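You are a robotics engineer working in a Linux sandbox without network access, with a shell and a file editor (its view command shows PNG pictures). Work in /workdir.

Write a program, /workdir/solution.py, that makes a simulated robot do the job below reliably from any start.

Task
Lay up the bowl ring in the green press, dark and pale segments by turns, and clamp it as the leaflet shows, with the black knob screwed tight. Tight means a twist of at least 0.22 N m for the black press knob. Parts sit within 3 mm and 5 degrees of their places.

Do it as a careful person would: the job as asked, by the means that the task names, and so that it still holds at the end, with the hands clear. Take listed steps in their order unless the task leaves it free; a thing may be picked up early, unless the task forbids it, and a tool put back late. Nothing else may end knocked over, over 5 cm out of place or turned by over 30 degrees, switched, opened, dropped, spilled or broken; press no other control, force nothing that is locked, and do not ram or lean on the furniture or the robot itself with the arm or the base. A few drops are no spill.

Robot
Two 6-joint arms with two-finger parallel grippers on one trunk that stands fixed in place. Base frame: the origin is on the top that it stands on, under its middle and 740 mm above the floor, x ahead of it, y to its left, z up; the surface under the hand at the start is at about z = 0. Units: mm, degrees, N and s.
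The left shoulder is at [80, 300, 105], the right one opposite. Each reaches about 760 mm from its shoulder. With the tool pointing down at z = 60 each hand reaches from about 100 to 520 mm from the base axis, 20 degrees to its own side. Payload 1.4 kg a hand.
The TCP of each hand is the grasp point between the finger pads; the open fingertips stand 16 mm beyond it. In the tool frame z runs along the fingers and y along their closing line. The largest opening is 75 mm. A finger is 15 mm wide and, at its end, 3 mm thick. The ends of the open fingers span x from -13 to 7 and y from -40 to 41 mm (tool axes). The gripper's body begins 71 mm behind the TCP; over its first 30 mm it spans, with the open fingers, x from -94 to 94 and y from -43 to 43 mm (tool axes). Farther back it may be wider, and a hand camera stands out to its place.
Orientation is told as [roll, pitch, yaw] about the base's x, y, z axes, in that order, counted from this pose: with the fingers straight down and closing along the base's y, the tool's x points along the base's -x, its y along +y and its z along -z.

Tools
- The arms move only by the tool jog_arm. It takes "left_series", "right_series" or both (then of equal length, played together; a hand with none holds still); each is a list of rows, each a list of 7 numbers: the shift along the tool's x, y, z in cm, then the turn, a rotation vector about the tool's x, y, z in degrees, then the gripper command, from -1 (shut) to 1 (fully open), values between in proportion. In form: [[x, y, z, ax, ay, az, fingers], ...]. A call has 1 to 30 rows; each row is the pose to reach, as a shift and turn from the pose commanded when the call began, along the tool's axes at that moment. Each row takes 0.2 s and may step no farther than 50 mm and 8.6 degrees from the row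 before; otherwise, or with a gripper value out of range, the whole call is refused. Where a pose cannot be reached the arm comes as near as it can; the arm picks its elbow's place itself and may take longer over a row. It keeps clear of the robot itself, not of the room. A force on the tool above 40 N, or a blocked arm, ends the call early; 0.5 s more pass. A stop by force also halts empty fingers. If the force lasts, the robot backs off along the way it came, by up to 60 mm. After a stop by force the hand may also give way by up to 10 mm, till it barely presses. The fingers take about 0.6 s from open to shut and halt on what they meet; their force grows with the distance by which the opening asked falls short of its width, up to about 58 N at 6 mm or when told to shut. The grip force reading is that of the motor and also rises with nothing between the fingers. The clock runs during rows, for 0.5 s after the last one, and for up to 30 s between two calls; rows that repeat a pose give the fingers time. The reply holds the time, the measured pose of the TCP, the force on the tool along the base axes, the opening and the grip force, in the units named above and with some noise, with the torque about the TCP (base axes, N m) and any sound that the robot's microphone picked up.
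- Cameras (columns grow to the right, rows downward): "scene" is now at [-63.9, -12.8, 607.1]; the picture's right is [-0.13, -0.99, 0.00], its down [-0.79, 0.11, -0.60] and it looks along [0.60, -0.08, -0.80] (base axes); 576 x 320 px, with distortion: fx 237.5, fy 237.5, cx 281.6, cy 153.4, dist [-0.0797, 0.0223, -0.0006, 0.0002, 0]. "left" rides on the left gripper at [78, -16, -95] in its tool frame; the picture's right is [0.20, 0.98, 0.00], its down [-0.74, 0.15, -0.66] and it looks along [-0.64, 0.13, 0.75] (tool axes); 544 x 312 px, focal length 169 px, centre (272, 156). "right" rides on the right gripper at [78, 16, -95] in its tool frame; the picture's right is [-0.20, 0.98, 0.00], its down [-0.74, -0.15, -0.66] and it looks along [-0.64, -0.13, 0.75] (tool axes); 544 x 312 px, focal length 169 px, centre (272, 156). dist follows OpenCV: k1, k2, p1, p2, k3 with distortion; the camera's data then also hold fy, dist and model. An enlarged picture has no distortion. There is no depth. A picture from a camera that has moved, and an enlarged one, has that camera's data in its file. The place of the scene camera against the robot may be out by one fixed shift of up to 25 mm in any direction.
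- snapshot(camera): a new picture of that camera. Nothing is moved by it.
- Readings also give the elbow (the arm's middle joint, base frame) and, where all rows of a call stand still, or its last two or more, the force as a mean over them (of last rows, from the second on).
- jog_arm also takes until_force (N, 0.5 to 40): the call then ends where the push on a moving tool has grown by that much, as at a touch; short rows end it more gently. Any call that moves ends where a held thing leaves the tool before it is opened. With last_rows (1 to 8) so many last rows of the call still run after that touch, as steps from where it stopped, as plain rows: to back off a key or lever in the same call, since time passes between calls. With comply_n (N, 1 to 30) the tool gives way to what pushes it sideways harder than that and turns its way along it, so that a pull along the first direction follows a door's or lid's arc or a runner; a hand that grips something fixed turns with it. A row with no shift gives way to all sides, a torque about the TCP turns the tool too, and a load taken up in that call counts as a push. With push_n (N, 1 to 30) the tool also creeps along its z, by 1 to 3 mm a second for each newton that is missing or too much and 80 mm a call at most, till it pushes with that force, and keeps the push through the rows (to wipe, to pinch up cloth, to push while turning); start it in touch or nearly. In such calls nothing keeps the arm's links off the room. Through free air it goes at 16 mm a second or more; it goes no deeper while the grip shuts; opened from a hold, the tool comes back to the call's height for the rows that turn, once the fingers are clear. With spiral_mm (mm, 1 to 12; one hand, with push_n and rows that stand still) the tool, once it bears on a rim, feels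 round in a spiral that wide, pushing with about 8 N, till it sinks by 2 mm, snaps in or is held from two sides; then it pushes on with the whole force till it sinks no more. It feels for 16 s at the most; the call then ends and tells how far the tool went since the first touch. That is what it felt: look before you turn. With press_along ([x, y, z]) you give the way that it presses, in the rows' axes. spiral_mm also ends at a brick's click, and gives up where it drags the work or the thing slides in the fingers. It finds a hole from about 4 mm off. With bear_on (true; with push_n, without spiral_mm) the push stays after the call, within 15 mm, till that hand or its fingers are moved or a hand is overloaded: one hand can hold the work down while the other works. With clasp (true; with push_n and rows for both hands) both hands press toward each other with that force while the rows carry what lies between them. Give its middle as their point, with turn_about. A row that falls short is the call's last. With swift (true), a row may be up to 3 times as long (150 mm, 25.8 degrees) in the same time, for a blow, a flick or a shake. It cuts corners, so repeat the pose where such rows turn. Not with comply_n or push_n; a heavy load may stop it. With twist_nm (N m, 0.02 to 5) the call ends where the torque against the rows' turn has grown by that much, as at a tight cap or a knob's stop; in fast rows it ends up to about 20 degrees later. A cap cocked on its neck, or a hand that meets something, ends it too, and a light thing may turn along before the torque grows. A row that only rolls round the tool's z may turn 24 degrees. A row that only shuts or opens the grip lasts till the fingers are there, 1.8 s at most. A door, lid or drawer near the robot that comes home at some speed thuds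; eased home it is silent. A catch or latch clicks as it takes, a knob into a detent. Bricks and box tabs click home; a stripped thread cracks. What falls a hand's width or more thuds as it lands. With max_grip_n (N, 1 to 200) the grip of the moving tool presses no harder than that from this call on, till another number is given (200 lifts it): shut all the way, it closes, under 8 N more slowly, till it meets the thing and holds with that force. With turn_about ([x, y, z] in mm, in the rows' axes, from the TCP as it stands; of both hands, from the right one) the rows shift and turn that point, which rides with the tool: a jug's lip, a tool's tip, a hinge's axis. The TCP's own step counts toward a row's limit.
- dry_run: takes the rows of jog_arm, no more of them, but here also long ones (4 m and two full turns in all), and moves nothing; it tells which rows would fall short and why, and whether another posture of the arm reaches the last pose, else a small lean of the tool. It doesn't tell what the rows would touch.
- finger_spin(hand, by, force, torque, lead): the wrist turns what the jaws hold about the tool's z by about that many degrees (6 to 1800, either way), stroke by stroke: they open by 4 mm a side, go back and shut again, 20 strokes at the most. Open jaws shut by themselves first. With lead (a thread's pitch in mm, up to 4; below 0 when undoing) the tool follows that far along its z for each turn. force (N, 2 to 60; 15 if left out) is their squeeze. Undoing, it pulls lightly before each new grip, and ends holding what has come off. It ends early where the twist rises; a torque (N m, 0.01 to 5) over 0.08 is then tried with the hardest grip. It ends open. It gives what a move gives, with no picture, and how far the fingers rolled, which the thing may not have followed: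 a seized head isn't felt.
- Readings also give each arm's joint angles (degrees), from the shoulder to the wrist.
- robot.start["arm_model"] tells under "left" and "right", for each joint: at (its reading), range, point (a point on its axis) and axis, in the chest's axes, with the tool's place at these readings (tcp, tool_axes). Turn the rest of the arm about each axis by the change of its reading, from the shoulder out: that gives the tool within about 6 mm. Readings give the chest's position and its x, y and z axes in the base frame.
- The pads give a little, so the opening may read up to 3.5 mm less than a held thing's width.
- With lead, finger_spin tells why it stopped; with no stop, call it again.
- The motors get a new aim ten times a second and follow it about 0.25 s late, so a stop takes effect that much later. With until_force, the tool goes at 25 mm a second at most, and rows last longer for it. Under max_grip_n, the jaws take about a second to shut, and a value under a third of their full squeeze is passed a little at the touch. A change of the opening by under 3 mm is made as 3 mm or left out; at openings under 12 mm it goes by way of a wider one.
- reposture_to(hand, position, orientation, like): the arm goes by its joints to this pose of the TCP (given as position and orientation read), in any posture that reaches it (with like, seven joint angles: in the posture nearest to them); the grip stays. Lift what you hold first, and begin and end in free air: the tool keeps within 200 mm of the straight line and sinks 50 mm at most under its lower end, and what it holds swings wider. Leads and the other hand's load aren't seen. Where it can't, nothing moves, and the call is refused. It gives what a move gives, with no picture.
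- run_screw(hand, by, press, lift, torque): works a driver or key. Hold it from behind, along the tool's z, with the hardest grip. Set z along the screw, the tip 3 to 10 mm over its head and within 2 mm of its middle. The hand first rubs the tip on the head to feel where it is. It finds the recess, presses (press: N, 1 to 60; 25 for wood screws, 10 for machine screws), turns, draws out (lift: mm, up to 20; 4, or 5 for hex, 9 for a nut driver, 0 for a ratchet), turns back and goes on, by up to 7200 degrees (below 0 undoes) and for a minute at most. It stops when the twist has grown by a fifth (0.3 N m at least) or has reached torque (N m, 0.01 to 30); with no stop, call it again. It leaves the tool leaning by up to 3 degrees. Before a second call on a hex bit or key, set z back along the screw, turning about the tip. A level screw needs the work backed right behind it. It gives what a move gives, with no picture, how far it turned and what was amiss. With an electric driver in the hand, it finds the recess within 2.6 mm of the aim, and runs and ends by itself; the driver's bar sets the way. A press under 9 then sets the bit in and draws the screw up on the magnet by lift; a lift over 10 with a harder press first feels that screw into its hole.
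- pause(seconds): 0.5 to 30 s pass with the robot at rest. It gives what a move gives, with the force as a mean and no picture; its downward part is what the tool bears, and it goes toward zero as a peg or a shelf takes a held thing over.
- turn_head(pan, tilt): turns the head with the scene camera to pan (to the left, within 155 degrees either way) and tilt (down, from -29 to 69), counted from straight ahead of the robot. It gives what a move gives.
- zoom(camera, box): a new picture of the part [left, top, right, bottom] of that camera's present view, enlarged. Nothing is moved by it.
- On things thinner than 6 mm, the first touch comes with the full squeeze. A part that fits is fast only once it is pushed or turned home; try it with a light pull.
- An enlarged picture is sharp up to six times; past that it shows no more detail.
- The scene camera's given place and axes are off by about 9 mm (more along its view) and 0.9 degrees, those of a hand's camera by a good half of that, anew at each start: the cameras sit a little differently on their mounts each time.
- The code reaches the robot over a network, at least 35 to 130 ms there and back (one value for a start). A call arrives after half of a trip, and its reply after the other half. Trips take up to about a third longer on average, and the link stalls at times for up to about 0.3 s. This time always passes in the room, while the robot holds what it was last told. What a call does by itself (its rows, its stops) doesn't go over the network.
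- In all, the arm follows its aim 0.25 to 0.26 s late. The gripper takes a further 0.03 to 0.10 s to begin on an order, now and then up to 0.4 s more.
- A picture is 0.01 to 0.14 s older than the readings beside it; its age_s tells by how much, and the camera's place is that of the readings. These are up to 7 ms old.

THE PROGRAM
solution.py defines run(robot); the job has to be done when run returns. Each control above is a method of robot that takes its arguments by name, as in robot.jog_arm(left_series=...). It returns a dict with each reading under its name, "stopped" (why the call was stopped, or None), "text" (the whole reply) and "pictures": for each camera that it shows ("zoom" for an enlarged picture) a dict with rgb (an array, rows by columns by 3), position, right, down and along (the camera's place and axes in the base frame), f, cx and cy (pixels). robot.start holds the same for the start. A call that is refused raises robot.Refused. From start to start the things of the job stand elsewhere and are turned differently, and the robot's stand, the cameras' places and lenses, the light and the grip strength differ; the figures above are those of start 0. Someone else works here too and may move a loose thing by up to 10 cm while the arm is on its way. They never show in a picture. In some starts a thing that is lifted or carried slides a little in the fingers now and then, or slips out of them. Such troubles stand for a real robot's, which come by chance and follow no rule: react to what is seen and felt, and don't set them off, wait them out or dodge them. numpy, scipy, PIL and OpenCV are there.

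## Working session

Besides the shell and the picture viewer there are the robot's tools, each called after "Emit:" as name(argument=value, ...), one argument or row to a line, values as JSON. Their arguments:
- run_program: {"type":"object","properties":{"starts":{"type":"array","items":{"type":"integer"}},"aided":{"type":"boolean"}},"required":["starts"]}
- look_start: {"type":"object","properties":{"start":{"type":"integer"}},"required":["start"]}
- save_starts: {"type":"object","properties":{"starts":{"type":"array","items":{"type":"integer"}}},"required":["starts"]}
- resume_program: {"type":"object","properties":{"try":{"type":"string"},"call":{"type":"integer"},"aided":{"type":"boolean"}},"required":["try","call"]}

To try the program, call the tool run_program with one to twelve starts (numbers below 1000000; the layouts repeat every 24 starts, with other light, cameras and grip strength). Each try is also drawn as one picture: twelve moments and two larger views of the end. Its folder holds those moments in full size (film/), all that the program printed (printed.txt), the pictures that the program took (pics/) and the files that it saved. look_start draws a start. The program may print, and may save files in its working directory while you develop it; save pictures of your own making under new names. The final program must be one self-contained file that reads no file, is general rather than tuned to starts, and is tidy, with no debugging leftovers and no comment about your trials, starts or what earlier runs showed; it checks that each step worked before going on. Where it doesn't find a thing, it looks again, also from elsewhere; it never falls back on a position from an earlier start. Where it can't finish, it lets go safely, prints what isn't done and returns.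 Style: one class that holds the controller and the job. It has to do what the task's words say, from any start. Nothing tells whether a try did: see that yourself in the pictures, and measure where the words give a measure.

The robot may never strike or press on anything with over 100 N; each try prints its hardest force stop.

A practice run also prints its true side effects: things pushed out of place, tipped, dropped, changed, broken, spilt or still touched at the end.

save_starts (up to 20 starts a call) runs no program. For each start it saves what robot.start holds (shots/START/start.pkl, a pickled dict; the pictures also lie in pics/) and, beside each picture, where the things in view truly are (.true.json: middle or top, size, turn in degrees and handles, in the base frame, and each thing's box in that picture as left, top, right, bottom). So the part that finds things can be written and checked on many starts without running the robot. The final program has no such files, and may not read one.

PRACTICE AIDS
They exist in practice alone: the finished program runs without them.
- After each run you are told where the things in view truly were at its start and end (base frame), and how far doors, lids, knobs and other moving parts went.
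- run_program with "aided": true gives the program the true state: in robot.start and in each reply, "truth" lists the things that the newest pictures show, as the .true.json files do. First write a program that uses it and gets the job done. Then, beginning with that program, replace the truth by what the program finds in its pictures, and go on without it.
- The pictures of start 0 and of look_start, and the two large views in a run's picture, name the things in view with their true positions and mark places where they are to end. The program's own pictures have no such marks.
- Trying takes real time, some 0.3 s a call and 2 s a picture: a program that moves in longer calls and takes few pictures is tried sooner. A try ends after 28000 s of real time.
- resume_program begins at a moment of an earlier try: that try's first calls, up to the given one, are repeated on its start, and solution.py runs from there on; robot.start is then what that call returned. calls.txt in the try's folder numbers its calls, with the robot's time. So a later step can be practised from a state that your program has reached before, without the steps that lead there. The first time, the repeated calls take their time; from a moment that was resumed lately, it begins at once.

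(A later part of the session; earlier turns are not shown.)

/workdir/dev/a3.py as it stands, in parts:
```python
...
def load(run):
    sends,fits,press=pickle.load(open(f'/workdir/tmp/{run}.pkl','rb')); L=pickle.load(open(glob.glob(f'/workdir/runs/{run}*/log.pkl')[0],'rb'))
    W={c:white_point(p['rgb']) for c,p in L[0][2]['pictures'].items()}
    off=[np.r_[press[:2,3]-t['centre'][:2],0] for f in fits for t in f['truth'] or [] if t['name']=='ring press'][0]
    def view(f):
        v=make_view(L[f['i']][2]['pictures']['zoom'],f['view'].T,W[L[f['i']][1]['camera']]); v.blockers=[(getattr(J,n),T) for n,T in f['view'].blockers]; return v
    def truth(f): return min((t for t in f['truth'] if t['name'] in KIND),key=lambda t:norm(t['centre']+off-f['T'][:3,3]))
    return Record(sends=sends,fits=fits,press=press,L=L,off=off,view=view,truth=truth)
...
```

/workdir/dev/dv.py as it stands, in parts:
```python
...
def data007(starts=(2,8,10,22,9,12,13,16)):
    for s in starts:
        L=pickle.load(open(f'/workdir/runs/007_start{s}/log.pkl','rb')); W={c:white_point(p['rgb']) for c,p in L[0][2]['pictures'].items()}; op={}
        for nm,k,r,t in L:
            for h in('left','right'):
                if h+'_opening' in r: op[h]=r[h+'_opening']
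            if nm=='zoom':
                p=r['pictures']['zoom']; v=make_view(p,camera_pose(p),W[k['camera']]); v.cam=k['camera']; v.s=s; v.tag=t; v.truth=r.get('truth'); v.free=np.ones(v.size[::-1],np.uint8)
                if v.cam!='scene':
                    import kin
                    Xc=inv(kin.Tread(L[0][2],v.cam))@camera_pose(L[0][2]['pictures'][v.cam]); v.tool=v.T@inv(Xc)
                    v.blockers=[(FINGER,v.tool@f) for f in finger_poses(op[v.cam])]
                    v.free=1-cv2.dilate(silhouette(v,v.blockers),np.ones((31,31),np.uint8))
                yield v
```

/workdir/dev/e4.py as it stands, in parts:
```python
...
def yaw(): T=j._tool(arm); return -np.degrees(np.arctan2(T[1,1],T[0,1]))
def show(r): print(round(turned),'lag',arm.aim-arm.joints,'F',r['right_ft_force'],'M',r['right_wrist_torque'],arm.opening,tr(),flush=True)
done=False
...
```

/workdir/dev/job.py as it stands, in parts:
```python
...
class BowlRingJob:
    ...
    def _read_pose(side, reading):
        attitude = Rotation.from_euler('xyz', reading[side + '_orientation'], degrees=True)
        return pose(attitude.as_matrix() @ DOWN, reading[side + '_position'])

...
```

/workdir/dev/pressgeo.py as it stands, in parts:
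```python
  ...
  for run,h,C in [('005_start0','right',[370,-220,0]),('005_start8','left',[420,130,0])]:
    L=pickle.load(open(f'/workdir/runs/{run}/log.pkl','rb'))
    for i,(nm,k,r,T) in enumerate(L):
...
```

Emit:
run_program(
  starts=[2,8,10,12,22,0,13,17],
  aided=true,
)

```text
start 2: the program ran to its end; ended at 1014 s after 847 calls; force stops 0; side effects: none; picture: runs/019_start2/film.png
truly, at the start (base frame, mm): walnut segment middle [302.0, 459.0, 25.0], turned 179.0 degrees; maple segment middle [268.0, 412.0, 19.0], turned -159.0 degrees; walnut segment middle [251.0, 306.0, 11.0], turned -70.0 degrees; maple segment middle [389.0, 493.0, 20.0], turned 44.0 degrees; walnut segment middle [396.0, 355.0, 25.0], turned -96.0 degrees; maple segment middle [392.0, 266.0, 25.0], turned 147.0 degrees; walnut segment middle [528.0, 474.0, 25.0], turned -135.0 degrees; maple segment middle [268.0, 75.0, 21.0], turned 162.0 degrees; walnut segment middle [261.0, -90.0, 11.0], turned 97.0 degrees; maple segment middle [295.0, -169.0, 25.0], turned -82.0 degrees; clear press plate middle [510.0, -70.0, 33.0], turned -90.0 degrees; brass collar middle [633.0, 55.0, 13.0], turned 91.0 degrees; black press knob middle [376.0, -198.0, 25.0], turned -125.0 degrees; wheel tray middle [230.0, 920.0, 163.0], turned 89.0 degrees; truck chassis middle [460.0, 900.0, 149.0], turned 92.0 degrees; truck chassis middle [460.0, 900.0, 167.0], turned 91.0 degrees
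truly, at the end (base frame, mm): walnut segment middle [368.0, 92.0, 39.0], turned 126.0 degrees; maple segment middle [317.0, 397.0, 25.0], turned -73.0 degrees; walnut segment middle [438.0, 191.0, 39.0], turned 163.0 degrees; maple segment middle [399.0, 191.0, 39.0], turned 19.0 degrees; walnut segment middle [484.0, 126.0, 42.0], turned -82.0 degrees; maple segment middle [356.0, 129.0, 39.0], turned 90.0 degrees; walnut segment middle [441.0, 70.0, 39.0], turned -162.0 degrees; maple segment middle [400.0, 69.0, 39.0], turned 162.0 degrees; walnut segment middle [367.0, 167.0, 39.0], turned 55.0 degrees; maple segment middle [471.0, 169.0, 39.0], turned -53.0 degrees; clear press plate middle [510.0, -70.0, 33.0], turned -90.0 degrees; brass collar middle [633.0, 55.0, 13.0], turned 91.0 degrees; black press knob middle [376.0, -198.0, 25.0], turned -125.0 degrees; wheel tray middle [230.0, 920.0, 163.0], turned 89.0 degrees; truck chassis middle [460.0, 900.0, 185.0], turned 92.0 degrees; truck chassis middle [460.0, 900.0, 167.0], turned 91.0 degrees

start 8: the program ran to its end; ended at 908 s after 733 calls; force stops 0; side effects: none; picture: runs/019_start8/film.png
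truly, at the start (base frame, mm): walnut segment middle [255.0, 448.0, 11.0], turned -72.0 degrees; maple segment middle [326.0, 344.0, 25.0], turned 0.0 degrees; walnut segment middle [251.0, 308.0, 11.0], turned -19.0 degrees; maple segment middle [396.0, 430.0, 25.0], turned 82.0 degrees; walnut segment middle [439.0, 351.0, 25.0], turned -29.0 degrees; maple segment middle [383.0, 323.0, 25.0], turned -94.0 degrees; walnut segment middle [470.0, 468.0, 25.0], turned -16.0 degrees; maple segment middle [248.0, -83.0, 11.0], turned 109.0 degrees; walnut segment middle [325.0, -95.0, 25.0], turned 82.0 degrees; maple segment middle [325.0, -170.0, 25.0], turned -96.0 degrees; clear press plate middle [510.0, -70.0, 33.0], turned -90.0 degrees; brass collar middle [560.0, 333.0, 19.0], turned 174.0 degrees; black press knob middle [439.0, -231.0, 18.0], turned -116.0 degrees; ring press middle [420.0, 130.0, 57.0], turned -90.0 degrees; bowl ring board middle [450.0, 130.0, 11.0], turned -90.0 degrees; orange t-shirt middle [800.0, -298.0, 43.0], its own corners (two of the hem, then the upper outer ends) [[694.0, -276.0, 8.0], [915.0, -247.0, 17.0], [860.0, -302.0, 7.0], [767.0, -302.0, 7.0]], the middle of its top edge [896.0, -326.0, 8.0], 17% lying open
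truly, at the end (base frame, mm): walnut segment middle [439.0, 69.0, 39.0], turned 18.0 degrees; maple segment middle [471.0, 168.0, 39.0], turned -54.0 degrees; walnut segment middle [439.0, 191.0, 39.0], turned -18.0 degrees; maple segment middle [400.0, 191.0, 39.0], turned 18.0 degrees; walnut segment middle [368.0, 168.0, 39.0], turned 54.0 degrees; maple segment middle [472.0, 94.0, 39.0], turned -126.0 degrees; walnut segment middle [484.0, 131.0, 39.0], turned -90.0 degrees; maple segment middle [212.0, -99.0, 11.0], turned 92.0 degrees; walnut segment middle [370.0, 91.0, 39.0], turned 126.0 degrees; maple segment middle [356.0, 129.0, 39.0], turned 90.0 degrees; clear press plate middle [510.0, -70.0, 33.0], turned -90.0 degrees; brass collar middle [560.0, 333.0, 19.0], turned 174.0 degrees; black press knob middle [440.0, -232.0, 17.0], turned -122.0 degrees; wheel tray middle [230.0, 920.0, 163.0], turned 89.0 degrees; truck chassis middle [460.0, 900.0, 185.0], turned 92.0 degrees; truck chassis middle [460.0, 900.0, 167.0], turned 91.0 degrees

start 10: the program ran to its end; ended at 492 s after 371 calls; force stops 2, the hardest at 40 N; side effects: none; picture: runs/019_start10/film.png
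truly, at the start (base frame, mm): walnut segment middle [305.0, 456.0, 25.0], turned 32.0 degrees; maple segment middle [282.0, 367.0, 25.0], turned -61.0 degrees; walnut segment middle [245.0, 299.0, 11.0], turned 75.0 degrees; maple segment middle [396.0, 430.0, 25.0], turned 82.0 degrees; walnut segment middle [396.0, 355.0, 25.0], turned -96.0 degrees; maple segment middle [377.0, 283.0, 25.0], turned 99.0 degrees; walnut segment middle [480.0, 455.0, 25.0], turned -138.0 degrees; maple segment middle [287.0, -30.0, 25.0], turned 68.0 degrees; walnut segment middle [339.0, -94.0, 25.0], turned 110.0 degrees; maple segment middle [319.0, -200.0, 25.0], turned -85.0 degrees; clear press plate middle [510.0, -70.0, 33.0], turned -90.0 degrees; brass collar middle [627.0, 123.0, 13.0], turned 26.0 degrees; black press knob middle [447.0, -241.0, 20.0], turned -175.0 degrees; ring press middle [420.0, 130.0, 57.0], turned -90.0 degrees; bowl ring board middle [450.0, 130.0, 11.0], turned -90.0 degrees; bowl ring leaflet middle [768.0, 129.0, 133.0], turned -94.0 degrees
truly, at the end (base frame, mm): walnut segment middle [439.0, 191.0, 39.0], turned -18.0 degrees; maple segment middle [282.0, 367.0, 25.0], turned -61.0 degrees; walnut segment middle [172.0, 306.0, 11.0], turned 66.0 degrees; maple segment middle [396.0, 430.0, 25.0], turned 82.0 degrees; walnut segment middle [439.0, 69.0, 39.0], turned -162.0 degrees; maple segment middle [377.0, 283.0, 25.0], turned 98.0 degrees; walnut segment middle [484.0, 130.0, 39.0], turned -90.0 degrees; maple segment middle [287.0, -30.0, 25.0], turned 68.0 degrees; walnut segment middle [369.0, 92.0, 39.0], turned 126.0 degrees; maple segment middle [319.0, -200.0, 25.0], turned -85.0 degrees; clear press plate middle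 [510.0, -70.0, 33.0], turned -90.0 degrees; brass collar middle [627.0, 123.0, 13.0], turned 26.0 degrees; black press knob middle [447.0, -241.0, 20.0], turned -175.0 degrees; ring press middle [420.0, 130.0, 57.0], turned -90.0 degrees; bowl ring board middle [450.0, 130.0, 11.0], turned -90.0 degrees

start 12: the program ran to its end; ended at 762 s after 506 calls; force stops 0; side effects: none; picture: runs/019_start12/film.png
truly, at the start (base frame, mm): walnut segment middle [151.0, 49.0, 11.0], turned -21.0 degrees; maple segment middle [162.0, -16.0, 11.0], turned 119.0 degrees; walnut segment middle [164.0, -108.0, 19.0], turned -151.0 degrees; maple segment middle [286.0, 105.0, 25.0], turned -138.0 degrees; walnut segment middle [296.0, 5.0, 25.0], turned -96.0 degrees; maple segment middle [296.0, -70.0, 25.0], turned -90.0 degrees; walnut segment middle [361.0, 113.0, 25.0], turned -77.0 degrees; maple segment middle [243.0, -354.0, 25.0], turned 7.0 degrees; maple segment middle [155.0, -484.0, 11.0], turned 14.0 degrees; clear press plate middle [410.0, -420.0, 33.0], turned -90.0 degrees; brass collar middle [471.0, -245.0, 19.0], turned 72.0 degrees; black press knob middle [276.0, -561.0, 25.0], turned 103.0 degrees; bowl ring board middle [350.0, -220.0, 11.0], turned -90.0 degrees; ring press middle [320.0, -220.0, 57.0], turned -90.0 degrees; truck chassis middle [360.0, 550.0, 149.0], turned 92.0 degrees; truck chassis middle [445.0, 550.0, 149.0], turned 90.0 degrees
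truly, at the end (base frame, mm): walnut segment middle [339.0, -159.0, 39.0], turned -18.0 degrees; maple segment middle [256.0, -221.0, 39.0], turned 90.0 degrees; walnut segment middle [268.0, -182.0, 39.0], turned 54.0 degrees; maple segment middle [300.0, -282.0, 39.0], turned 162.0 degrees; walnut segment middle [340.0, -281.0, 39.0], turned -161.0 degrees; maple segment middle [372.0, -257.0, 39.0], turned -126.0 degrees; walnut segment middle [384.0, -220.0, 39.0], turned -90.0 degrees; maple segment middle [300.0, -159.0, 39.0], turned 18.0 degrees; walnut segment middle [268.0, -258.0, 39.0], turned 126.0 degrees; maple segment middle [371.0, -182.0, 39.0], turned -53.0 degrees; clear press plate middle [319.0, -221.0, 62.0], turned -45.0 degrees; brass collar middle [320.0, -221.0, 79.0], turned 89.0 degrees; black press knob middle [320.0, -220.0, 95.0], turned 117.0 degrees; truck chassis middle [360.0, 550.0, 149.0], turned 92.0 degrees; truck chassis middle [445.0, 550.0, 185.0], turned 93.0 degrees; truck chassis middle [445.0, 550.0, 167.0], turned 90.0 degrees

start 22: the program ran to its end; ended at 1255 s after 1026 calls; force stops 0; side effects: none; picture: runs/019_start22/film.png
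truly, at the start (base frame, mm): maple segment middle [337.0, 386.0, 25.0], turned 64.0 degrees; walnut segment middle [259.0, 309.0, 11.0], turned 67.0 degrees; maple segment middle [396.0, 430.0, 25.0], turned 82.0 degrees; walnut segment middle [416.0, 362.0, 25.0], turned -153.0 degrees; maple segment middle [396.0, 280.0, 25.0], turned -90.0 degrees; walnut segment middle [467.0, 492.0, 19.0], turned 128.0 degrees; maple segment middle [256.0, 38.0, 11.0], turned 27.0 degrees; walnut segment middle [292.0, -100.0, 25.0], turned 93.0 degrees; maple segment middle [294.0, -215.0, 25.0], turned -4.0 degrees; clear press plate middle [510.0, -70.0, 33.0], turned -90.0 degrees; brass collar middle [606.0, 271.0, 19.0], turned 11.0 degrees; black press knob middle [396.0, -234.0, 13.0], turned -83.0 degrees; ring press middle [420.0, 130.0, 57.0], turned -90.0 degrees; bowl ring board middle [450.0, 130.0, 11.0], turned -90.0 degrees; orange t-shirt middle [800.0, -298.0, 43.0], its own corners (two of the hem, then the upper outer ends) [[694.0, -276.0, 8.0], [915.0, -247.0, 17.0], [860.0, -302.0, 7.0], [767.0, -302.0, 7.0]], the middle of its top edge [896.0, -326.0, 8.0], 17% lying open; bowl ring leaflet middle [772.0, 100.0, 133.0], turned -99.0 degrees
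truly, at the end (base frame, mm): walnut segment middle [368.0, 168.0, 39.0], turned 54.0 degrees; maple segment middle [399.0, 191.0, 39.0], turned 18.0 degrees; walnut segment middle [439.0, 191.0, 39.0], turned -18.0 degrees; maple segment middle [471.0, 168.0, 39.0], turned -54.0 degrees; walnut segment middle [440.0, 70.0, 39.0], turned -162.0 degrees; maple segment middle [472.0, 93.0, 39.0], turned -126.0 degrees; walnut segment middle [484.0, 131.0, 39.0], turned -90.0 degrees; maple segment middle [355.0, 131.0, 39.0], turned 90.0 degrees; walnut segment middle [367.0, 93.0, 39.0], turned 126.0 degrees; maple segment middle [399.0, 69.0, 39.0], turned 162.0 degrees; clear press plate middle [419.0, 131.0, 62.0], turned -72.0 degrees; brass collar middle [420.0, 131.0, 79.0], turned -7.0 degrees; black press knob middle [420.0, 130.0, 95.0], turned -64.0 degrees; wheel tray middle [230.0, 920.0, 163.0], turned 89.0 degrees

start 0: the program ran to its end; ended at 739 s after 524 calls; force stops 0; side effects: none; picture: runs/019_start0/film.png
truly, at the start (base frame, mm): walnut segment middle [280.0, 80.0, 25.0], turned -90.0 degrees; maple segment middle [280.0, 5.0, 25.0], turned 90.0 degrees; walnut segment middle [257.0, -66.0, 25.0], turned 91.0 degrees; maple segment middle [346.0, 123.0, 25.0], turned -38.0 degrees; walnut segment middle [372.0, 26.0, 25.0], turned -4.0 degrees; maple segment middle [346.0, -70.0, 25.0], turned -90.0 degrees; walnut segment middle [520.0, 87.0, 25.0], turned -1.0 degrees; maple segment middle [275.0, -370.0, 25.0], turned -82.0 degrees; maple segment middle [247.0, -512.0, 25.0], turned -140.0 degrees; clear press plate middle [460.0, -420.0, 33.0], turned -90.0 degrees; brass collar middle [515.0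, -111.0, 19.0], turned 126.0 degrees; black press knob middle [400.0, -565.0, 25.0], turned -176.0 degrees; ring press middle [370.0, -220.0, 57.0], turned -90.0 degrees; bowl ring board middle [400.0, -220.0, 11.0], turned -90.0 degrees; truck chassis middle [410.0, 550.0, 149.0], turned 92.0 degrees; truck chassis middle [410.0, 550.0, 167.0], turned 91.0 degrees
truly, at the end (base frame, mm): walnut segment middle [390.0, -281.0, 39.0], turned -162.0 degrees; maple segment middle [305.0, -221.0, 39.0], turned 90.0 degrees; walnut segment middle [317.0, -184.0, 39.0], turned 55.0 degrees; maple segment middle [350.0, -282.0, 39.0], turned 162.0 degrees; walnut segment middle [390.0, -159.0, 39.0], turned -18.0 degrees; maple segment middle [422.0, -258.0, 39.0], turned -126.0 degrees; walnut segment middle [318.0, -259.0, 39.0], turned 126.0 degrees; maple segment middle [421.0, -183.0, 39.0], turned -54.0 degrees; walnut segment middle [434.0, -220.0, 39.0], turned -90.0 degrees; maple segment middle [349.0, -160.0, 39.0], turned 19.0 degrees; clear press plate middle [369.0, -221.0, 62.0], turned -59.0 degrees; brass collar middle [369.0, -221.0, 79.0], turned 109.0 degrees; black press knob middle [370.0, -221.0, 95.0], turned 172.0 degrees; truck chassis middle [410.0, 550.0, 185.0], turned 92.0 degrees; truck chassis middle [410.0, 550.0, 167.0], turned 91.0 degrees; truck chassis middle [410.0, 550.0, 149.0], turned 92.0 degrees

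start 13: the program ran to its end; ended at 1211 s after 757 calls; force stops 1, the hardest at 40 N; side effects: none; picture: runs/019_start13/film.png
truly, at the start (base frame, mm): walnut segment middle [265.0, 55.0, 19.0], turned 7.0 degrees; maple segment middle [292.0, -27.0, 25.0], turned -138.0 degrees; walnut segment middle [255.0, -80.0, 11.0], turned 77.0 degrees; maple segment middle [371.0, 77.0, 25.0], turned -28.0 degrees; walnut segment middle [396.0, 5.0, 25.0], turned -96.0 degrees; maple segment middle [396.0, -70.0, 25.0], turned -90.0 degrees; walnut segment middle [512.0, 89.0, 25.0], turned -110.0 degrees; maple segment middle [325.0, -370.0, 25.0], turned -82.0 degrees; walnut segment middle [251.0, -489.0, 11.0], turned -27.0 degrees; maple segment middle [325.0, -520.0, 25.0], turned -96.0 degrees; clear press plate middle [510.0, -420.0, 33.0], turned -90.0 degrees; brass collar middle [517.0, -84.0, 19.0], turned -6.0 degrees; black press knob middle [455.0, -539.0, 25.0], turned -110.0 degrees; truck chassis middle [460.0, 550.0, 149.0], turned 92.0 degrees; truck chassis middle [460.0, 550.0, 167.0], turned 91.0 degrees; truck chassis middle [460.0, 550.0, 185.0], turned 92.0 degrees
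truly, at the end (base frame, mm): walnut segment middle [484.0, -221.0, 39.0], turned -90.0 degrees; maple segment middle [301.0, -21.0, 25.0], turned -143.0 degrees; walnut segment middle [269.0, 14.0, 11.0], turned 90.0 degrees; maple segment middle [371.0, 77.0, 25.0], turned -28.0 degrees; walnut segment middle [439.0, -281.0, 39.0], turned -162.0 degrees; maple segment middle [396.0, -70.0, 25.0], turned -90.0 degrees; walnut segment middle [370.0, -259.0, 39.0], turned 126.0 degrees; maple segment middle [325.0, -370.0, 25.0], turned -82.0 degrees; walnut segment middle [251.0, -489.0, 11.0], turned -27.0 degrees; maple segment middle [325.0, -520.0, 25.0], turned -96.0 degrees; clear press plate middle [510.0, -420.0, 33.0], turned -90.0 degrees; brass collar middle [517.0, -84.0, 19.0], turned -6.0 degrees; black press knob middle [455.0, -539.0, 25.0], turned -110.0 degrees; truck chassis middle [460.0, 550.0, 185.0], turned 92.0 degrees; truck chassis middle [460.0, 550.0, 167.0], turned 91.0 degrees; truck chassis middle [460.0, 550.0, 149.0], turned 92.0 degrees

start 17: the program ran to its end; ended at 946 s after 692 calls; force stops 0; side effects: none; picture: runs/019_start17/film.png
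truly, at the start (base frame, mm): walnut segment middle [304.0, 430.0, 25.0], turned 114.0 degrees; maple segment middle [264.0, 361.0, 18.0], turned -161.0 degrees; walnut segment middle [339.0, 303.0, 25.0], turned -85.0 degrees; maple segment middle [370.0, 508.0, 11.0], turned 19.0 degrees; walnut segment middle [438.0, 366.0, 25.0], turned -95.0 degrees; maple segment middle [396.0, 280.0, 25.0], turned -90.0 degrees; walnut segment middle [477.0, 469.0, 25.0], turned -70.0 degrees; maple segment middle [254.0, -3.0, 11.0], turned -7.0 degrees; walnut segment middle [254.0, -114.0, 11.0], turned 133.0 degrees; maple segment middle [311.0, -206.0, 25.0], turned -131.0 degrees; clear press plate middle [510.0, -70.0, 33.0], turned -90.0 degrees; brass collar middle [562.0, 96.0, 19.0], turned 54.0 degrees; black press knob middle [423.0, -203.0, 25.0], turned 146.0 degrees; ring press middle [420.0, 130.0, 57.0], turned -90.0 degrees; bowl ring board middle [450.0, 130.0, 11.0], turned -90.0 degrees; bowl ring leaflet middle [787.0, 149.0, 133.0], turned -82.0 degrees
truly, at the end (base frame, mm): walnut segment middle [367.0, 166.0, 39.0], turned 55.0 degrees; maple segment middle [356.0, 129.0, 39.0], turned 91.0 degrees; walnut segment middle [484.0, 131.0, 39.0], turned -90.0 degrees; maple segment middle [365.0, 499.0, 11.0], turned 25.0 degrees; walnut segment middle [441.0, 70.0, 39.0], turned -161.0 degrees; maple segment middle [402.0, 69.0, 39.0], turned 163.0 degrees; walnut segment middle [438.0, 191.0, 39.0], turned -17.0 degrees; maple segment middle [399.0, 190.0, 39.0], turned 19.0 degrees; walnut segment middle [370.0, 91.0, 39.0], turned 126.0 degrees; maple segment middle [471.0, 168.0, 39.0], turned -53.0 degrees; clear press plate middle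 [510.0, -70.0, 33.0], turned -90.0 degrees; brass collar middle [562.0, 96.0, 19.0], turned 54.0 degrees; black press knob middle [423.0, -203.0, 25.0], turned 146.0 degrees; truck chassis middle [460.0, 900.0, 185.0], turned 92.0 degrees; truck chassis middle [460.0, 900.0, 167.0], turned 91.0 degrees
```

```bash
cd /workdir/runs; for s in 2 8 10 13 17; do echo "=== $s"; grep -E "^(dark|pale|plate|collar|knob|Starting|Giving|Not done|The ring|Turning|END|Trace)" 019_start$s/out.txt | cut -c1-130 | uniq -c | head -48; done
```

```text
=== 2
      1 dark left [290. 441.  25.] direct 0.1 1 43.7
      1 dark left [384. 336.  24.] direct 0.3 4 69.5
      1 dark left [520. 455.  25.] direct 0.7 14 89.0
      1 dark left [ 250. -112.   14.] direct 1.2 4 114.3
      1 dark left [238. 288.  12.] transfer 9.8 28 138.7
      1 dark left [300. 312.  24.] direct 0.4 4 160.4
      1 pale left [382. 247.  24.] direct 0.2 1 211.2
      1 pale left [379. 473.  18.] direct 0.7 20 236.3
      1 pale left [ 285. -193.   29.] direct 1.0 18 261.0
      1 pale left [259.  52.  22.] direct 1.1 29 292.2
      1 pale left [257. 394.  19.] transfer 7.3 19 321.5
      1 Starting this step afresh: the fingers missed the pale segment.
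      1 pale left [247. 399.  17.] direct 5.1 39 350.1
      1 Starting this step afresh: the fingers missed the pale segment.
      1 pale left [238. 412.  11.] transfer 10.9 35 380.1
      1 Starting this step afresh: the fingers missed the pale segment.
      1 pale left [236. 369.   9.] transfer 10.3 35 397.6
      1 Starting this step afresh: the fingers missed the pale segment.
      1 pale left [235. 368.   9.] transfer 10.2 39 414.3
      1 pale left [302. 367.  24.] direct 2.2 7 441.7
      1 Starting this step afresh: the segment does not go down into the trough.
      1 pale left [306. 379.  25.] direct 1.7 11 541.0
      1 Starting this step afresh: the fingers missed the pale segment.
      1 pale left [306. 380.  25.] direct 1.7 11 557.8
      1 Starting this step afresh: the fingers missed the pale segment.
      1 pale left [306. 379.  25.] direct 1.8 11 574.7
      1 Starting this step afresh: the fingers missed the pale segment.
      1 pale left [306. 380.  25.] direct 1.6 11 591.5
      1 Starting this step afresh: the fingers missed the pale segment.
      1 pale left [306. 380.  25.] direct 1.8 11 608.2
      1 Starting this step afresh: the fingers missed the pale segment.
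      1 pale left [306. 379.  25.] direct 1.7 11 625.1
      1 Starting this step afresh: the fingers missed the pale segment.
      1 pale left [306. 379.  25.] direct 1.5 7 641.9
      1 Starting this step afresh: the fingers missed the pale segment.
      1 pale left [306. 380.  25.] direct 1.7 11 658.6
      1 Starting this step afresh: the fingers missed the pale segment.
      1 pale left [306. 380.  25.] direct 1.7 11 675.5
      1 Starting this step afresh: the fingers missed the pale segment.
      1 pale left [306. 379.  25.] direct 1.5 7 691.7
      1 Starting this step afresh: the fingers missed the pale segment.
      1 pale left [306. 380.  25.] direct 1.7 11 708.1
      1 Starting this step afresh: the fingers missed the pale segment.
      1 pale left [306. 379.  25.] direct 1.7 11 725.1
      1 Starting this step afresh: the fingers missed the pale segment.
      1 pale left [307. 380.  24.] direct 1.7 11 741.4
      1 Starting this step afresh: the fingers missed the pale segment.
      1 pale left [306. 379.  25.] direct 1.7 11 758.1
=== 8
      1 dark left [230. 321.  13.] direct 0.1 1 39.4
      1 dark left [311. -85.  27.] direct 0.4 11 79.0
      1 dark left [418. 365.  24.] direct 0.5 0 120.4
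      1 dark left [449. 482.  24.] direct 0.5 11 145.4
      1 dark left [231. 460.  12.] transfer 10.3 25 178.9
      1 dark left [440. 369.  24.] direct 0.7 7 202.2
      1 dark left [416. 203.  47.] direct 0.1 4 248.9
      1 pale left [374. 442.  23.] direct 0.1 0 283.0
      1 pale left [305. 357.  25.] direct 0.2 4 305.4
      1 pale left [363. 337.  25.] direct 0.3 7 328.7
      1 pale left [ 313. -163.   30.] transfer 7.8 25 362.2
      1 pale left [317. -16.  27.] direct 0.8 0 383.2
      1 pale left [231. -73.  13.] transfer 10.5 21 433.1
      1 Starting this step afresh: the fingers missed the pale segment.
      1 pale left [230. -74.  13.] transfer 10.5 21 446.5
      1 Starting this step afresh: the fingers missed the pale segment.
      1 pale left [229. -73.  13.] transfer 10.5 21 459.3
      1 Starting this step afresh: the fingers missed the pale segment.
      1 pale left [229. -73.  13.] transfer 10.4 25 476.5
      1 Starting this step afresh: the fingers missed the pale segment.
      1 pale left [228. -73.  13.] transfer 10.4 25 491.3
      1 Starting this step afresh: the fingers missed the pale segment.
      1 pale left [227. -74.  13.] transfer 10.4 25 508.0
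      1 Starting this step afresh: the fingers missed the pale segment.
      1 pale left [226. -74.  13.] transfer 10.3 21 525.7
      1 Starting this step afresh: the fingers missed the pale segment.
      1 pale left [225. -74.  14.] transfer 10.3 21 538.1
      1 Starting this step afresh: the fingers missed the pale segment.
      1 pale left [225. -74.  13.] transfer 10.3 21 551.6
      1 Starting this step afresh: the fingers missed the pale segment.
      1 pale left [223. -73.  13.] transfer 10.3 21 566.3
      1 Starting this step afresh: the fingers missed the pale segment.
      1 pale left [222. -72.  13.] transfer 10.2 25 580.9
      1 Starting this step afresh: the fingers missed the pale segment.
      1 pale left [221. -72.  13.] transfer 10.2 25 595.4
      1 Starting this step afresh: the fingers missed the pale segment.
      1 pale left [220. -71.  13.] transfer 10.1 25 612.6
      1 Starting this step afresh: the fingers missed the pale segment.
      1 pale left [219. -71.  13.] transfer 10.1 25 630.7
      1 Starting this step afresh: the fingers missed the pale segment.
      1 pale left [219. -71.  13.] transfer 10.1 25 648.0
      1 Starting this step afresh: the fingers missed the pale segment.
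      1 pale left [216. -71.  13.] transfer 10.0 28 661.3
      1 Starting this step afresh: the fingers missed the pale segment.
      1 pale left [215. -71.  13.] transfer 10.1 28 674.5
      1 Starting this step afresh: the fingers missed the pale segment.
      1 pale left [213. -70.  13.] transfer 10.1 28 691.0
      1 Starting this step afresh: the fingers missed the pale segment.
=== 10
      1 dark left [396. 365.  24.] direct 0.2 4 36.6
      1 dark left [305. 465.  25.] direct 0.1 1 60.6
      1 Starting this step afresh: the fingers missed the dark segment.
      1 dark left [346. 430.  23.] direct 0.1 1 77.4
      1 dark left [345. -88.  29.] direct 0.2 7 95.6
      1 dark left [482. 464.  24.] direct 0.5 1 124.7
      1 dark left [244. 309.  12.] transfer 10.4 21 157.2
      1 Starting this step afresh: the fingers missed the dark segment.
      1 dark left [243. 308.  12.] transfer 10.3 21 172.7
      1 Starting this step afresh: the fingers missed the dark segment.
      1 dark left [242. 307.  12.] transfer 10.3 25 189.2
      1 Starting this step afresh: the fingers missed the dark segment.
      1 dark left [240. 308.  12.] transfer 10.2 25 204.2
      1 Starting this step afresh: the fingers missed the dark segment.
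      1 dark left [238. 307.  12.] transfer 10.2 25 219.1
      1 Starting this step afresh: the fingers missed the dark segment.
      1 dark left [237. 307.  12.] transfer 10.3 25 235.4
      1 Starting this step afresh: the fingers missed the dark segment.
      1 dark left [236. 307.  12.] transfer 10.3 25 251.5
      1 Starting this step afresh: the left arm stopped in row 4 (left hand): the held thing left the tool; the commanded pose is now the 
      1 dark left [234. 306.  12.] transfer 10.3 25 274.6
      1 Starting this step afresh: the left arm stopped in row 4 (left hand): the held thing left the tool; the commanded pose is now the 
      1 dark left [233. 306.  12.] transfer 10.3 25 298.6
      1 Starting this step afresh: the fingers missed the dark segment.
      1 dark left [232. 306.  13.] transfer 10.2 25 315.2
      1 Starting this step afresh: the fingers missed the dark segment.
      1 dark left [230. 307.  12.] transfer 10.1 28 332.7
      1 Starting this step afresh: the fingers missed the dark segment.
      1 dark left [221. 318.  12.] transfer 10.2 32 349.5
      1 Starting this step afresh: the left arm stopped in row 1 (left hand): the held thing left the tool; the commanded pose is now the 
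      1 dark left [206. 317.  13.] transfer 10.2 35 368.4
      1 Starting this step afresh: the fingers missed the dark segment.
      1 dark left [198. 320.  13.] transfer 10.2 35 388.5
      1 Starting this step afresh: the fingers missed the dark segment.
      1 dark left [198. 320.  13.] transfer 10.2 35 408.3
      1 Starting this step afresh: the left arm stopped in row 3 (left hand): the force on the tool passed its limit at 40 N (the readings
      1 dark left [182. 312.  13.] transfer 10.3 35 431.1
      1 Starting this step afresh: the fingers missed the dark segment.
      1 dark left [173. 314.  13.] transfer 10.3 35 454.4
      1 Starting this step afresh: the fingers missed the dark segment.
      1 dark left [171. 315.  11.] transfer 10.7 25 477.2
      1 Starting this step afresh: the left arm stopped in row 3 (left hand): the force on the tool passed its limit at 40 N (the readings
     22 Starting this step afresh: it found no way there; nothing moved.
      1 Giving up: too many steps went amiss.
      1 Not done: 1 x dark segment, 5 x pale segment, 1 x clear plate, 1 x brass collar, 1 x black knob.
=== 13
      1 dark right [244. -84.  13.] transfer 10.6 35 43.6
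      1 Starting this step afresh: the fingers missed the dark segment.
      1 dark right [386.  -2.  27.] direct 0.2 4 59.2
      1 dark right [256.  51.  23.] direct 0.5 14 84.2
      1 dark right [502.  84.  27.] direct 4.4 29 110.8
      1 dark right [247. -82.  14.] transfer 10.7 35 144.1
      1 Starting this step afresh: the fingers missed the dark segment.
      1 dark right [253. -79.  14.] transfer 11.4 42 159.4
      1 Starting this step afresh: the fingers missed the dark segment.
      1 dark right [253. -79.  14.] transfer 11.5 42 177.3
      1 Starting this step afresh: the fingers missed the dark segment.
      1 dark right [253. -79.  13.] transfer 11.3 42 193.7
      1 Starting this step afresh: the fingers missed the dark segment.
      1 dark right [253. -79.  14.] transfer 11.5 42 212.0
      1 Starting this step afresh: the fingers missed the dark segment.
      1 dark right [253. -79.  15.] transfer 11.6 39 230.0
      1 Starting this step afresh: the right arm stopped in row 4 (right hand): the held thing left the tool; the commanded pose is now th
      1 dark right [252. -75.  13.] transfer 12.6 42 263.8
      1 Starting this step afresh: the fingers missed the dark segment.
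      1 dark right [254. -77.  14.] transfer 12.9 35 286.2
      1 Starting this step afresh: the fingers missed the dark segment.
      1 dark right [253. -74.  14.] transfer 11.1 42 302.9
      1 Starting this step afresh: the fingers missed the dark segment.
      1 dark right [253. -72.  14.] transfer 11.1 35 322.9
      1 Starting this step afresh: the right arm stopped in row 4 (right hand): the held thing left the tool; the commanded pose is now th
      1 dark right [252. -66.  13.] transfer 11.8 32 356.9
      1 Starting this step afresh: the right arm stopped in row 4 (right hand): the held thing left the tool; the commanded pose is now th
      1 dark right [250. -61.  13.] transfer 11.8 35 389.5
      1 Starting this step afresh: the fingers missed the dark segment.
      1 dark right [252. -64.  13.] transfer 12.8 42 408.5
      1 Starting this step afresh: the fingers missed the dark segment.
      1 dark right [252. -62.  14.] transfer 11.6 42 426.9
      1 Starting this step afresh: the fingers missed the dark segment.
      1 dark right [251. -61.  14.] transfer 11.6 42 446.0
      1 Starting this step afresh: the fingers missed the dark segment.
      1 dark right [252. -62.  13.] transfer 11.6 42 464.3
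      1 Starting this step afresh: the fingers missed the dark segment.
      1 dark right [251. -62.  14.] transfer 11.5 42 482.3
      1 Starting this step afresh: the fingers missed the dark segment.
      1 dark right [251. -62.  14.] transfer 11.6 42 500.6
      1 Starting this step afresh: the fingers missed the dark segment.
      1 dark right [252. -62.  14.] transfer 11.5 42 520.6
      1 Starting this step afresh: the fingers missed the dark segment.
      1 dark right [251. -62.  14.] transfer 11.6 42 540.7
      1 Starting this step afresh: the fingers missed the dark segment.
      1 dark right [251. -62.  14.] transfer 11.6 42 562.2
      1 Starting this step afresh: the right arm stopped in row 4 (right hand): the force on the tool passed its limit at 40 N (the readin
      1 dark right [251. -62.  14.] transfer 11.5 42 571.1
=== 17
      1 dark left [339. 305.  23.] direct 0.2 4 42.4
      1 dark left [301. 432.  24.] direct 0.1 0 66.5
      1 dark left [437. 370.  25.] direct 0.3 7 87.6
      1 dark left [ 260. -116.   14.] direct 0.2 4 111.6
      1 dark left [475. 474.  24.] direct 0.4 0 137.5
      1 pale left [258.  -5.  12.] direct 0.1 1 180.9
      1 pale left [397. 284.  24.] direct 0.4 4 205.4
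      1 pale left [264. 362.  18.] direct 0.7 19 233.2
      1 pale left [ 316. -207.   25.] direct 3.8 27 255.3
      1 Starting this step afresh: the pale segment cannot go to its place in this grip.
      1 pale left [323. -12.  27.] direct 0.4 7 283.2
      1 pale left [366. 510.  11.] transfer 10.0 28 314.2
      1 Starting this step afresh: the left arm stopped in row 4 (left hand): the held thing left the tool; the commanded pose is now the 
      1 pale left [366. 507.  11.] transfer 10.1 32 339.4
      1 Starting this step afresh: the left arm stopped in row 4 (left hand): the held thing left the tool; the commanded pose is now the 
      1 pale left [364. 505.  10.] transfer 10.1 32 363.2
      1 Starting this step afresh: the fingers missed the pale segment.
      1 pale left [363. 506.  11.] transfer 10.1 35 389.7
      1 Starting this step afresh: the fingers missed the pale segment.
      1 pale left [363. 504.  10.] transfer 10.0 32 405.3
      1 Starting this step afresh: the left arm stopped in row 4 (left hand): the held thing left the tool; the commanded pose is now the 
      1 pale left [361. 500.  10.] transfer 12.1 42 431.6
      1 Starting this step afresh: the fingers missed the pale segment.
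      1 pale left [360. 502.  11.] transfer 10.3 39 448.4
      1 Starting this step afresh: the left arm stopped in row 4 (left hand): the held thing left the tool; the commanded pose is now the 
      1 pale left [361. 499.  10.] transfer 13.1 42 476.3
      1 Starting this step afresh: the fingers missed the pale segment.
      1 pale left [360. 501.  10.] transfer 11.2 42 495.3
      1 Starting this step afresh: the fingers missed the pale segment.
      1 pale left [360. 501.  10.] transfer 12.0 42 512.6
      1 Starting this step afresh: the fingers missed the pale segment.
      1 pale left [360. 501.  10.] transfer 11.7 42 530.1
      1 Starting this step afresh: the fingers missed the pale segment.
      1 pale left [360. 500.  10.] transfer 12.3 42 547.4
      1 Starting this step afresh: the fingers missed the pale segment.
      1 pale left [360. 501.   9.] transfer 12.0 42 564.9
      1 Starting this step afresh: the fingers missed the pale segment.
      1 pale left [360. 501.  10.] transfer 11.9 42 582.4
      1 Starting this step afresh: the fingers missed the pale segment.
      1 pale left [360. 501.  10.] transfer 11.3 42 599.8
      1 Starting this step afresh: the fingers missed the pale segment.
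      1 pale left [361. 499.  10.] transfer 12.7 42 617.4
      1 Starting this step afresh: the fingers missed the pale segment.
      1 pale left [360. 501.  10.] transfer 12.0 42 634.6
      1 Starting this step afresh: the fingers missed the pale segment.
      1 pale left [360. 501.  10.] transfer 11.3 42 652.7
      1 Starting this step afresh: the fingers missed the pale segment.
      1 pale left [360. 501.  10.] transfer 11.1 42 670.1
```

```bash
cd /workdir/runs && for s in 10 13 8; do echo "=== $s"; grep -A6 -E "transfer" 019_start$s/out.txt | cut -c1-330 | head -24; done; echo; grep -B1 -A3 -E "transfer" 019_start12/out.txt 019_start22/out.txt 019_start0/out.txt | cut -c1-160; grep -E "Starting" 019_start{12,22,0}/out.txt | cut -c1-160 | uniq -c; grep -h "stopped in" 019_start{10,13}/out.txt | sort | uniq -c | cut -c1-700
```

```text
=== 10
dark left [244. 309.  12.] transfer 10.4 21 157.2
  take dark 48.4 [ 0.6  1.3 -1.5 -0.1  0.4  0. ]
  opening 41.6
Starting this step afresh: the fingers missed the dark segment.
dark left [243. 308.  12.] transfer 10.3 21 172.7
  take dark 48.4 [-0.   1.2 -1.4  0.1  0.3  0.1]
  opening 41.0
Starting this step afresh: the fingers missed the dark segment.
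dark left [242. 307.  12.] transfer 10.3 25 189.2
  take dark 48.4 [-0.3  0.5 -0.8 -0.   0.2 -0.1]
  opening 41.9
Starting this step afresh: the fingers missed the dark segment.
dark left [240. 308.  12.] transfer 10.2 25 204.2
  take dark 48.4 [ 0.5  1.2 -0.9 -0.1  0.3 -0. ]
  opening 42.2
Starting this step afresh: the fingers missed the dark segment.
dark left [238. 307.  12.] transfer 10.2 25 219.1
  take dark 48.4 [ 1.   0.2 -1.1 -0.   0.3  0. ]
  opening 41.9
Starting this step afresh: the fingers missed the dark segment.
dark left [237. 307.  12.] transfer 10.3 25 235.4
  take dark 48.4 [-1.1  0.6 -0.6 -0.1  0.7  0.7]
  opening 42.2
Starting this step afresh: the fingers missed the dark segment.
=== 13
dark right [244. -84.  13.] transfer 10.6 35 43.6
  take dark 48.4 [ 0.8  0.2  0.4 -0.3 -0.3  0.1]
  opening 41.8
Starting this step afresh: the fingers missed the dark segment.
dark right [386.  -2.  27.] direct 0.2 4 59.2
  take dark 22 [ 0.1 -0.1  1.1 -0.1  0.1 -0.3]
  load dark 0.94 68 [-0.3  0.2 -0.6  0.1 -0.5  0. ]
--
dark right [247. -82.  14.] transfer 10.7 35 144.1
  take dark 48.4 [ 0.9 -1.3  0.2  0.1  0.3  0.2]
  opening 35.8
Starting this step afresh: the fingers missed the dark segment.
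dark right [253. -79.  14.] transfer 11.4 42 159.4
  take dark 48.4 [ 2.1  1.5 -4.9  0.8 -0.3 -0.1]
  opening 66.6
Starting this step afresh: the fingers missed the dark segment.
dark right [253. -79.  14.] transfer 11.5 42 177.3
  take dark 48.4 [ 4.1  0.5 -4.8  0.8 -0.4 -0.2]
  opening 66.6
Starting this step afresh: the fingers missed the dark segment.
dark right [253. -79.  13.] transfer 11.3 42 193.7
  take dark 48.4 [ 4.   0.4 -5.5  0.9 -0.4 -0.3]
  opening 66.4
Starting this step afresh: the fingers missed the dark segment.
=== 8
dark left [231. 460.  12.] transfer 10.3 25 178.9
  take dark 48.4 [-0.6  0.7 -0.8 -0.2  0.1  0.4]
  load dark 0.85 84 [-1.8  0.9  1.4 -0.4  1.6 -0.5]
  down [ 1.2  0.3  1.4  0.2 -1.  -0.2] 38
dark left [440. 369.  24.] direct 0.7 7 202.2
  take dark 22 [ 0.9 -0.7  0.8  0.6 -0.6 -0.2]
  load dark 0.79 68 [ 0.2  0.6 -1.  -0.2  0.2 -0.2]
--
pale left [ 313. -163.   30.] transfer 7.8 25 362.2
  take pale 22 [ 1.4 -2.6 -1.4  1.   0.5 -0.4]
  load pale 0.85 68 [1.  0.6 0.7 0.9 0.8 0.1]
  down [ 1.6 -1.  -1.1 -0.4 -0.1  0.2] 21
pale left [317. -16.  27.] direct 0.8 0 383.2
  take pale 22 [ 0.6  0.2  0.1 -0.1 -0.   0. ]
  load pale 0.92 66 [-1.8  0.6  0.4  0.4 -1.2  0.3]
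--
pale left [231. -73.  13.] transfer 10.5 21 433.1
  take pale 48.4 [-1.5  0.2 -1.2  0.1  0.   0. ]
  opening 37.0
Starting this step afresh: the fingers missed the pale segment.
pale left [230. -74.  13.] transfer 10.5 21 446.5
  take pale 48.4 [ 0.2 -0.5  0.8 -0.2 -0.1 -0. ]
  opening 35.9
Starting this step afresh: the fingers missed the pale segment.

019_start12/out.txt-    after [ 2.2 -0.9  0.3] [ 0.4 -0.4  0.5]
019_start12/out.txt:dark right [152.  70.  16.] transfer 11.5 39 157.6
019_start12/out.txt-  take dark 48.4 [ 4.6 -1.4  0.1 -0.  -0.7 -0.8]
019_start12/out.txt-  opening 66.5
019_start12/out.txt-Starting this step afresh: the fingers missed the dark segment.
019_start12/out.txt:dark left [156.  69.  16.] transfer 11.8 28 199.7
019_start12/out.txt-  take dark 48.4 [ 0.6 -0.5 -1.5 -0.1  0.2  0.3]
019_start12/out.txt-  load dark 0.9 88 [-2.  -0.9 -0.3  0.4  0.3 -0.1]
019_start12/out.txt-  down [ 4.  -2.   2.7 -1.2 -1.1  0.1] 33
--
019_start12/out.txt-    after [ 1.7 -0.4 -0.1] [-0.  -0.4  0.2]
019_start12/out.txt:pale right [ 158. -470.   14.] transfer 10.1 21 390.5
019_start12/out.txt-  take pale 48.4 [ 1.  -1.1 -1.9 -0.4  0.3  0.6]
019_start12/out.txt-  load pale 0.98 85 [ 0.3 -0.2 -0.2  0.6  3.  -0.4]
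019_start12/out.txt-  down [ 1.   0.2 -1.3 -0.6 -1.   0.2] 38
--
019_start22/out.txt-    lowered [-0.8  0.6  2.7 -0.3  0.1 -0. ]
019_start22/out.txt:knob right [ 388. -250.   13.] transfer 8.7 11 992.4
019_start22/out.txt-  take knob 39.9 [ 0.3  1.   0.1  0.2  0.1 -0.2]
019_start22/out.txt-  load knob 0.83 175 [0.1 0.1 0.3 0.4 0.6 0.3]
019_start22/out.txt-  down [ 0.5  0.9  0.3  0.3 -0.5  0.1] 5
--
019_start0/out.txt-    after [ 0.2  0.4 -0.6] [ 0.7 -0.2 -0. ]
019_start0/out.txt:dark left [520.  99.  23.] transfer 9.5 14 174.7
019_start0/out.txt-  take dark 22 [3.  1.5 1.9 0.  0.1 0.5]
019_start0/out.txt-  load dark 0.8 64 [ 0.1 -1.2  0.4  0.6  0.6 -0.2]
019_start0/out.txt-  down [ 3.7  0.6 -1.  -0.4 -0.1  0.2] 14
      1 019_start12/out.txt:Starting this step afresh: the fingers missed the dark segment.
      1 019_start12/out.txt:Starting this step afresh: no way to take the black knob as it was seen.
      1 019_start22/out.txt:Starting this step afresh: the dark segment does not sit in the fingers as it should.
      1 019_start22/out.txt:Starting this step afresh: the clear plate did not find the stud.
      3 019_start22/out.txt:Starting this step afresh: the fingers missed the brass collar.
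      1 019_start0/out.txt:Starting this step afresh: the pale segment cannot go to its place in this grip.
      1 Starting this step afresh: the left arm stopped in row 1 (left hand): the held thing left the tool; the commanded pose is now the measured one.
      2 Starting this step afresh: the left arm stopped in row 3 (left hand): the force on the tool passed its limit at 40 N (the readings are from after the stop); the commanded pose is now the measured one.
      2 Starting this step afresh: the left arm stopped in row 4 (left hand): the held thing left the tool; the commanded pose is now the measured one.
      1 Starting this step afresh: the right arm stopped in row 4 (right hand): the force on the tool passed its limit at 40 N (the readings are from after the stop); the commanded pose is now the measured one.
     16 Starting this step afresh: the right arm stopped in row 4 (right hand): the held thing left the tool; the commanded pose is now the measured one.
```

```bash
cd /workdir/dev && export OMP_NUM_THREADS=1 && cat > t10.py <<'E'
from dv import *
import glob
for run in ('019_start8','019_start10','019_start12','019_start13','019_start17','019_start2'):
    L=pickle.load(open(f'/workdir/runs/{run}/log.pkl','rb')); n=0
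    for i,(nm,k,r) in enumerate(L):
        if nm=='jog_arm':
            side=list(k)[0][:-7]; rows=k[side+'_series']; pr=[x[2] for x in L[:i] if side+'_opening' in x[2]][-1]
            if rows[-1][6]==-1 and pr[side+'_opening']>55 and r[side+'_position'][2]<50:
                nx=[x[2] for x in L[i+1:i+4] if side+'_opening' in x[2]]
                print(run,i,round(r['t']),'open',pr[side+'_opening'],'->',r[side+'_opening'],[x[side+'_opening'] for x in nx],'dpos',np.subtract(r[side+'_position'],pr[side+'_position']),'F',np.subtract(r[side+'_ft_force'],pr[side+'_ft_force']),r[side+'_finger_force']); n+=1
                if n>4: break
E
python t10.py
```

```text
019_start8 156 187 open 65.9 -> 47.2 [47.2, 47.2] dpos [ 0.  -0.1  0.1] F [-0.1 -2.7  0.9] 50.0
019_start8 358 439 open 66.7 -> 37.0 [36.2, 66.2, 66.2] dpos [-1.1 -0.6  6.5] F [ 0.8 -0.1  4.6] 46.1
019_start8 368 452 open 65.9 -> 35.9 [35.4, 66.4, 66.4] dpos [-0.5 -0.2  9.3] F [-4.6  6.8  6.1] 46.2
019_start8 382 469 open 65.9 -> 37.5 [36.2, 66.2, 66.2] dpos [-1.7 -1.   6.5] F [-0.5  2.2  5. ] 48.8
019_start8 394 484 open 65.9 -> 38.1 [37.3, 66.4, 66.4] dpos [-1.1 -0.6  6.2] F [-0.9  0.4  4.3] 46.1
019_start10 127 161 open 66.9 -> 41.6 [41.6, 66.6, 66.6] dpos [ 0.  -0.3  0.8] F [ 1.8 -0.2  2.8] 49.7
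019_start10 138 178 open 66.6 -> 41.0 [41.0, 65.9, 65.9] dpos [-0.3  0.   1.9] F [ 0.5 -0.6  1.8] 50.2
019_start10 148 193 open 65.9 -> 41.9 [41.3, 66.2, 66.2] dpos [-0.8  0.1  1.7] F [2.6 0.2 2.8] 48.9
019_start10 158 208 open 65.9 -> 42.2 [41.9, 65.9, 65.9] dpos [-0.4 -0.1  1.1] F [1.1 1.8 2.3] 48.4
019_start10 169 225 open 65.9 -> 41.9 [41.6, 66.6, 66.6] dpos [-0.3  0.   1.8] F [1.5 0.9 2.2] 49.0
019_start12 142 209 open 66.0 -> 47.2 [47.2, 47.2] dpos [-0.2  0.   0. ] F [0.3 0.4 0.2] 50.1
019_start12 283 400 open 66.0 -> 47.2 [47.2, 47.2] dpos [0.1 0.1 0.1] F [-0.3 -1.  -1.5] 50.0
019_start12 384 536 open 57.8 -> 38.5 [38.5, 38.5] dpos [ 0.1 -0.4  0.5] F [ 0.8  0.6 -1.3] 50.2
019_start13 37 50 open 65.9 -> 41.8 [41.6, 66.6, 66.6] dpos [2.4 0.8 5. ] F [0.8 0.2 0.1] 57.5
019_start13 106 151 open 66.6 -> 35.8 [35.8, 66.9, 66.9] dpos [ 4.3  0.9 12.5] F [-2.5 -2.6  4.4] 57.1
019_start13 171 236 open 66.9 -> 43.4 [0.0, 0.0, 0.0] dpos [0.2 0.4 1. ] F [ 1.8 -2.  -0.3] 58.5
019_start13 208 294 open 57.9 -> 41.8 [41.8, 58.7, 58.7] dpos [0.2 0.7 3.1] F [-2.  -1.7  1. ] 57.4
019_start13 223 314 open 66.7 -> 39.0 [39.0, 65.9, 65.9] dpos [ 0.3 -0.1  2.5] F [-1.4 -0.2  2.8] 57.7
019_start17 237 320 open 66.0 -> 44.5 [0.0, 0.0, 0.0] dpos [ 0.  -0.4  0.2] F [-2.4 -1.1  1.5] 49.3
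019_start17 253 344 open 66.0 -> 43.0 [0.0, 0.0, 0.0] dpos [0.2 0.1 0.5] F [-2.4 -3.7  1.6] 49.2
019_start17 269 368 open 66.0 -> 41.5 [41.5, 66.5, 66.5] dpos [-0.2 -0.3  2.3] F [-2.  -2.5  2.2] 49.5
019_start17 285 397 open 66.0 -> 41.8 [41.5, 66.5, 66.5] dpos [ 0.3 -0.5  0.9] F [-1.8  0.1  3.3] 47.3
019_start17 296 412 open 66.5 -> 42.5 [0.0, 0.0, 0.0] dpos [-0.1 -0.6  0.9] F [-0.6  1.3  0.8] 49.1
019_start2 105 144 open 66.6 -> 47.3 [47.3, 47.3] dpos [ 0.1 -0.1  0. ] F [ 0.  -0.3 -0.2] 56.7
019_start2 297 390 open 66.0 -> 0.0 [0.0, 66.0, 66.0] dpos [-4.6 -1.6 -4.4] F [2.  2.9 1.5] 43.4
019_start2 328 425 open 66.0 -> 47.3 [47.3, 47.3] dpos [ 0.2 -1.2 -0.4] F [2.  3.9 4.6] 56.7
```

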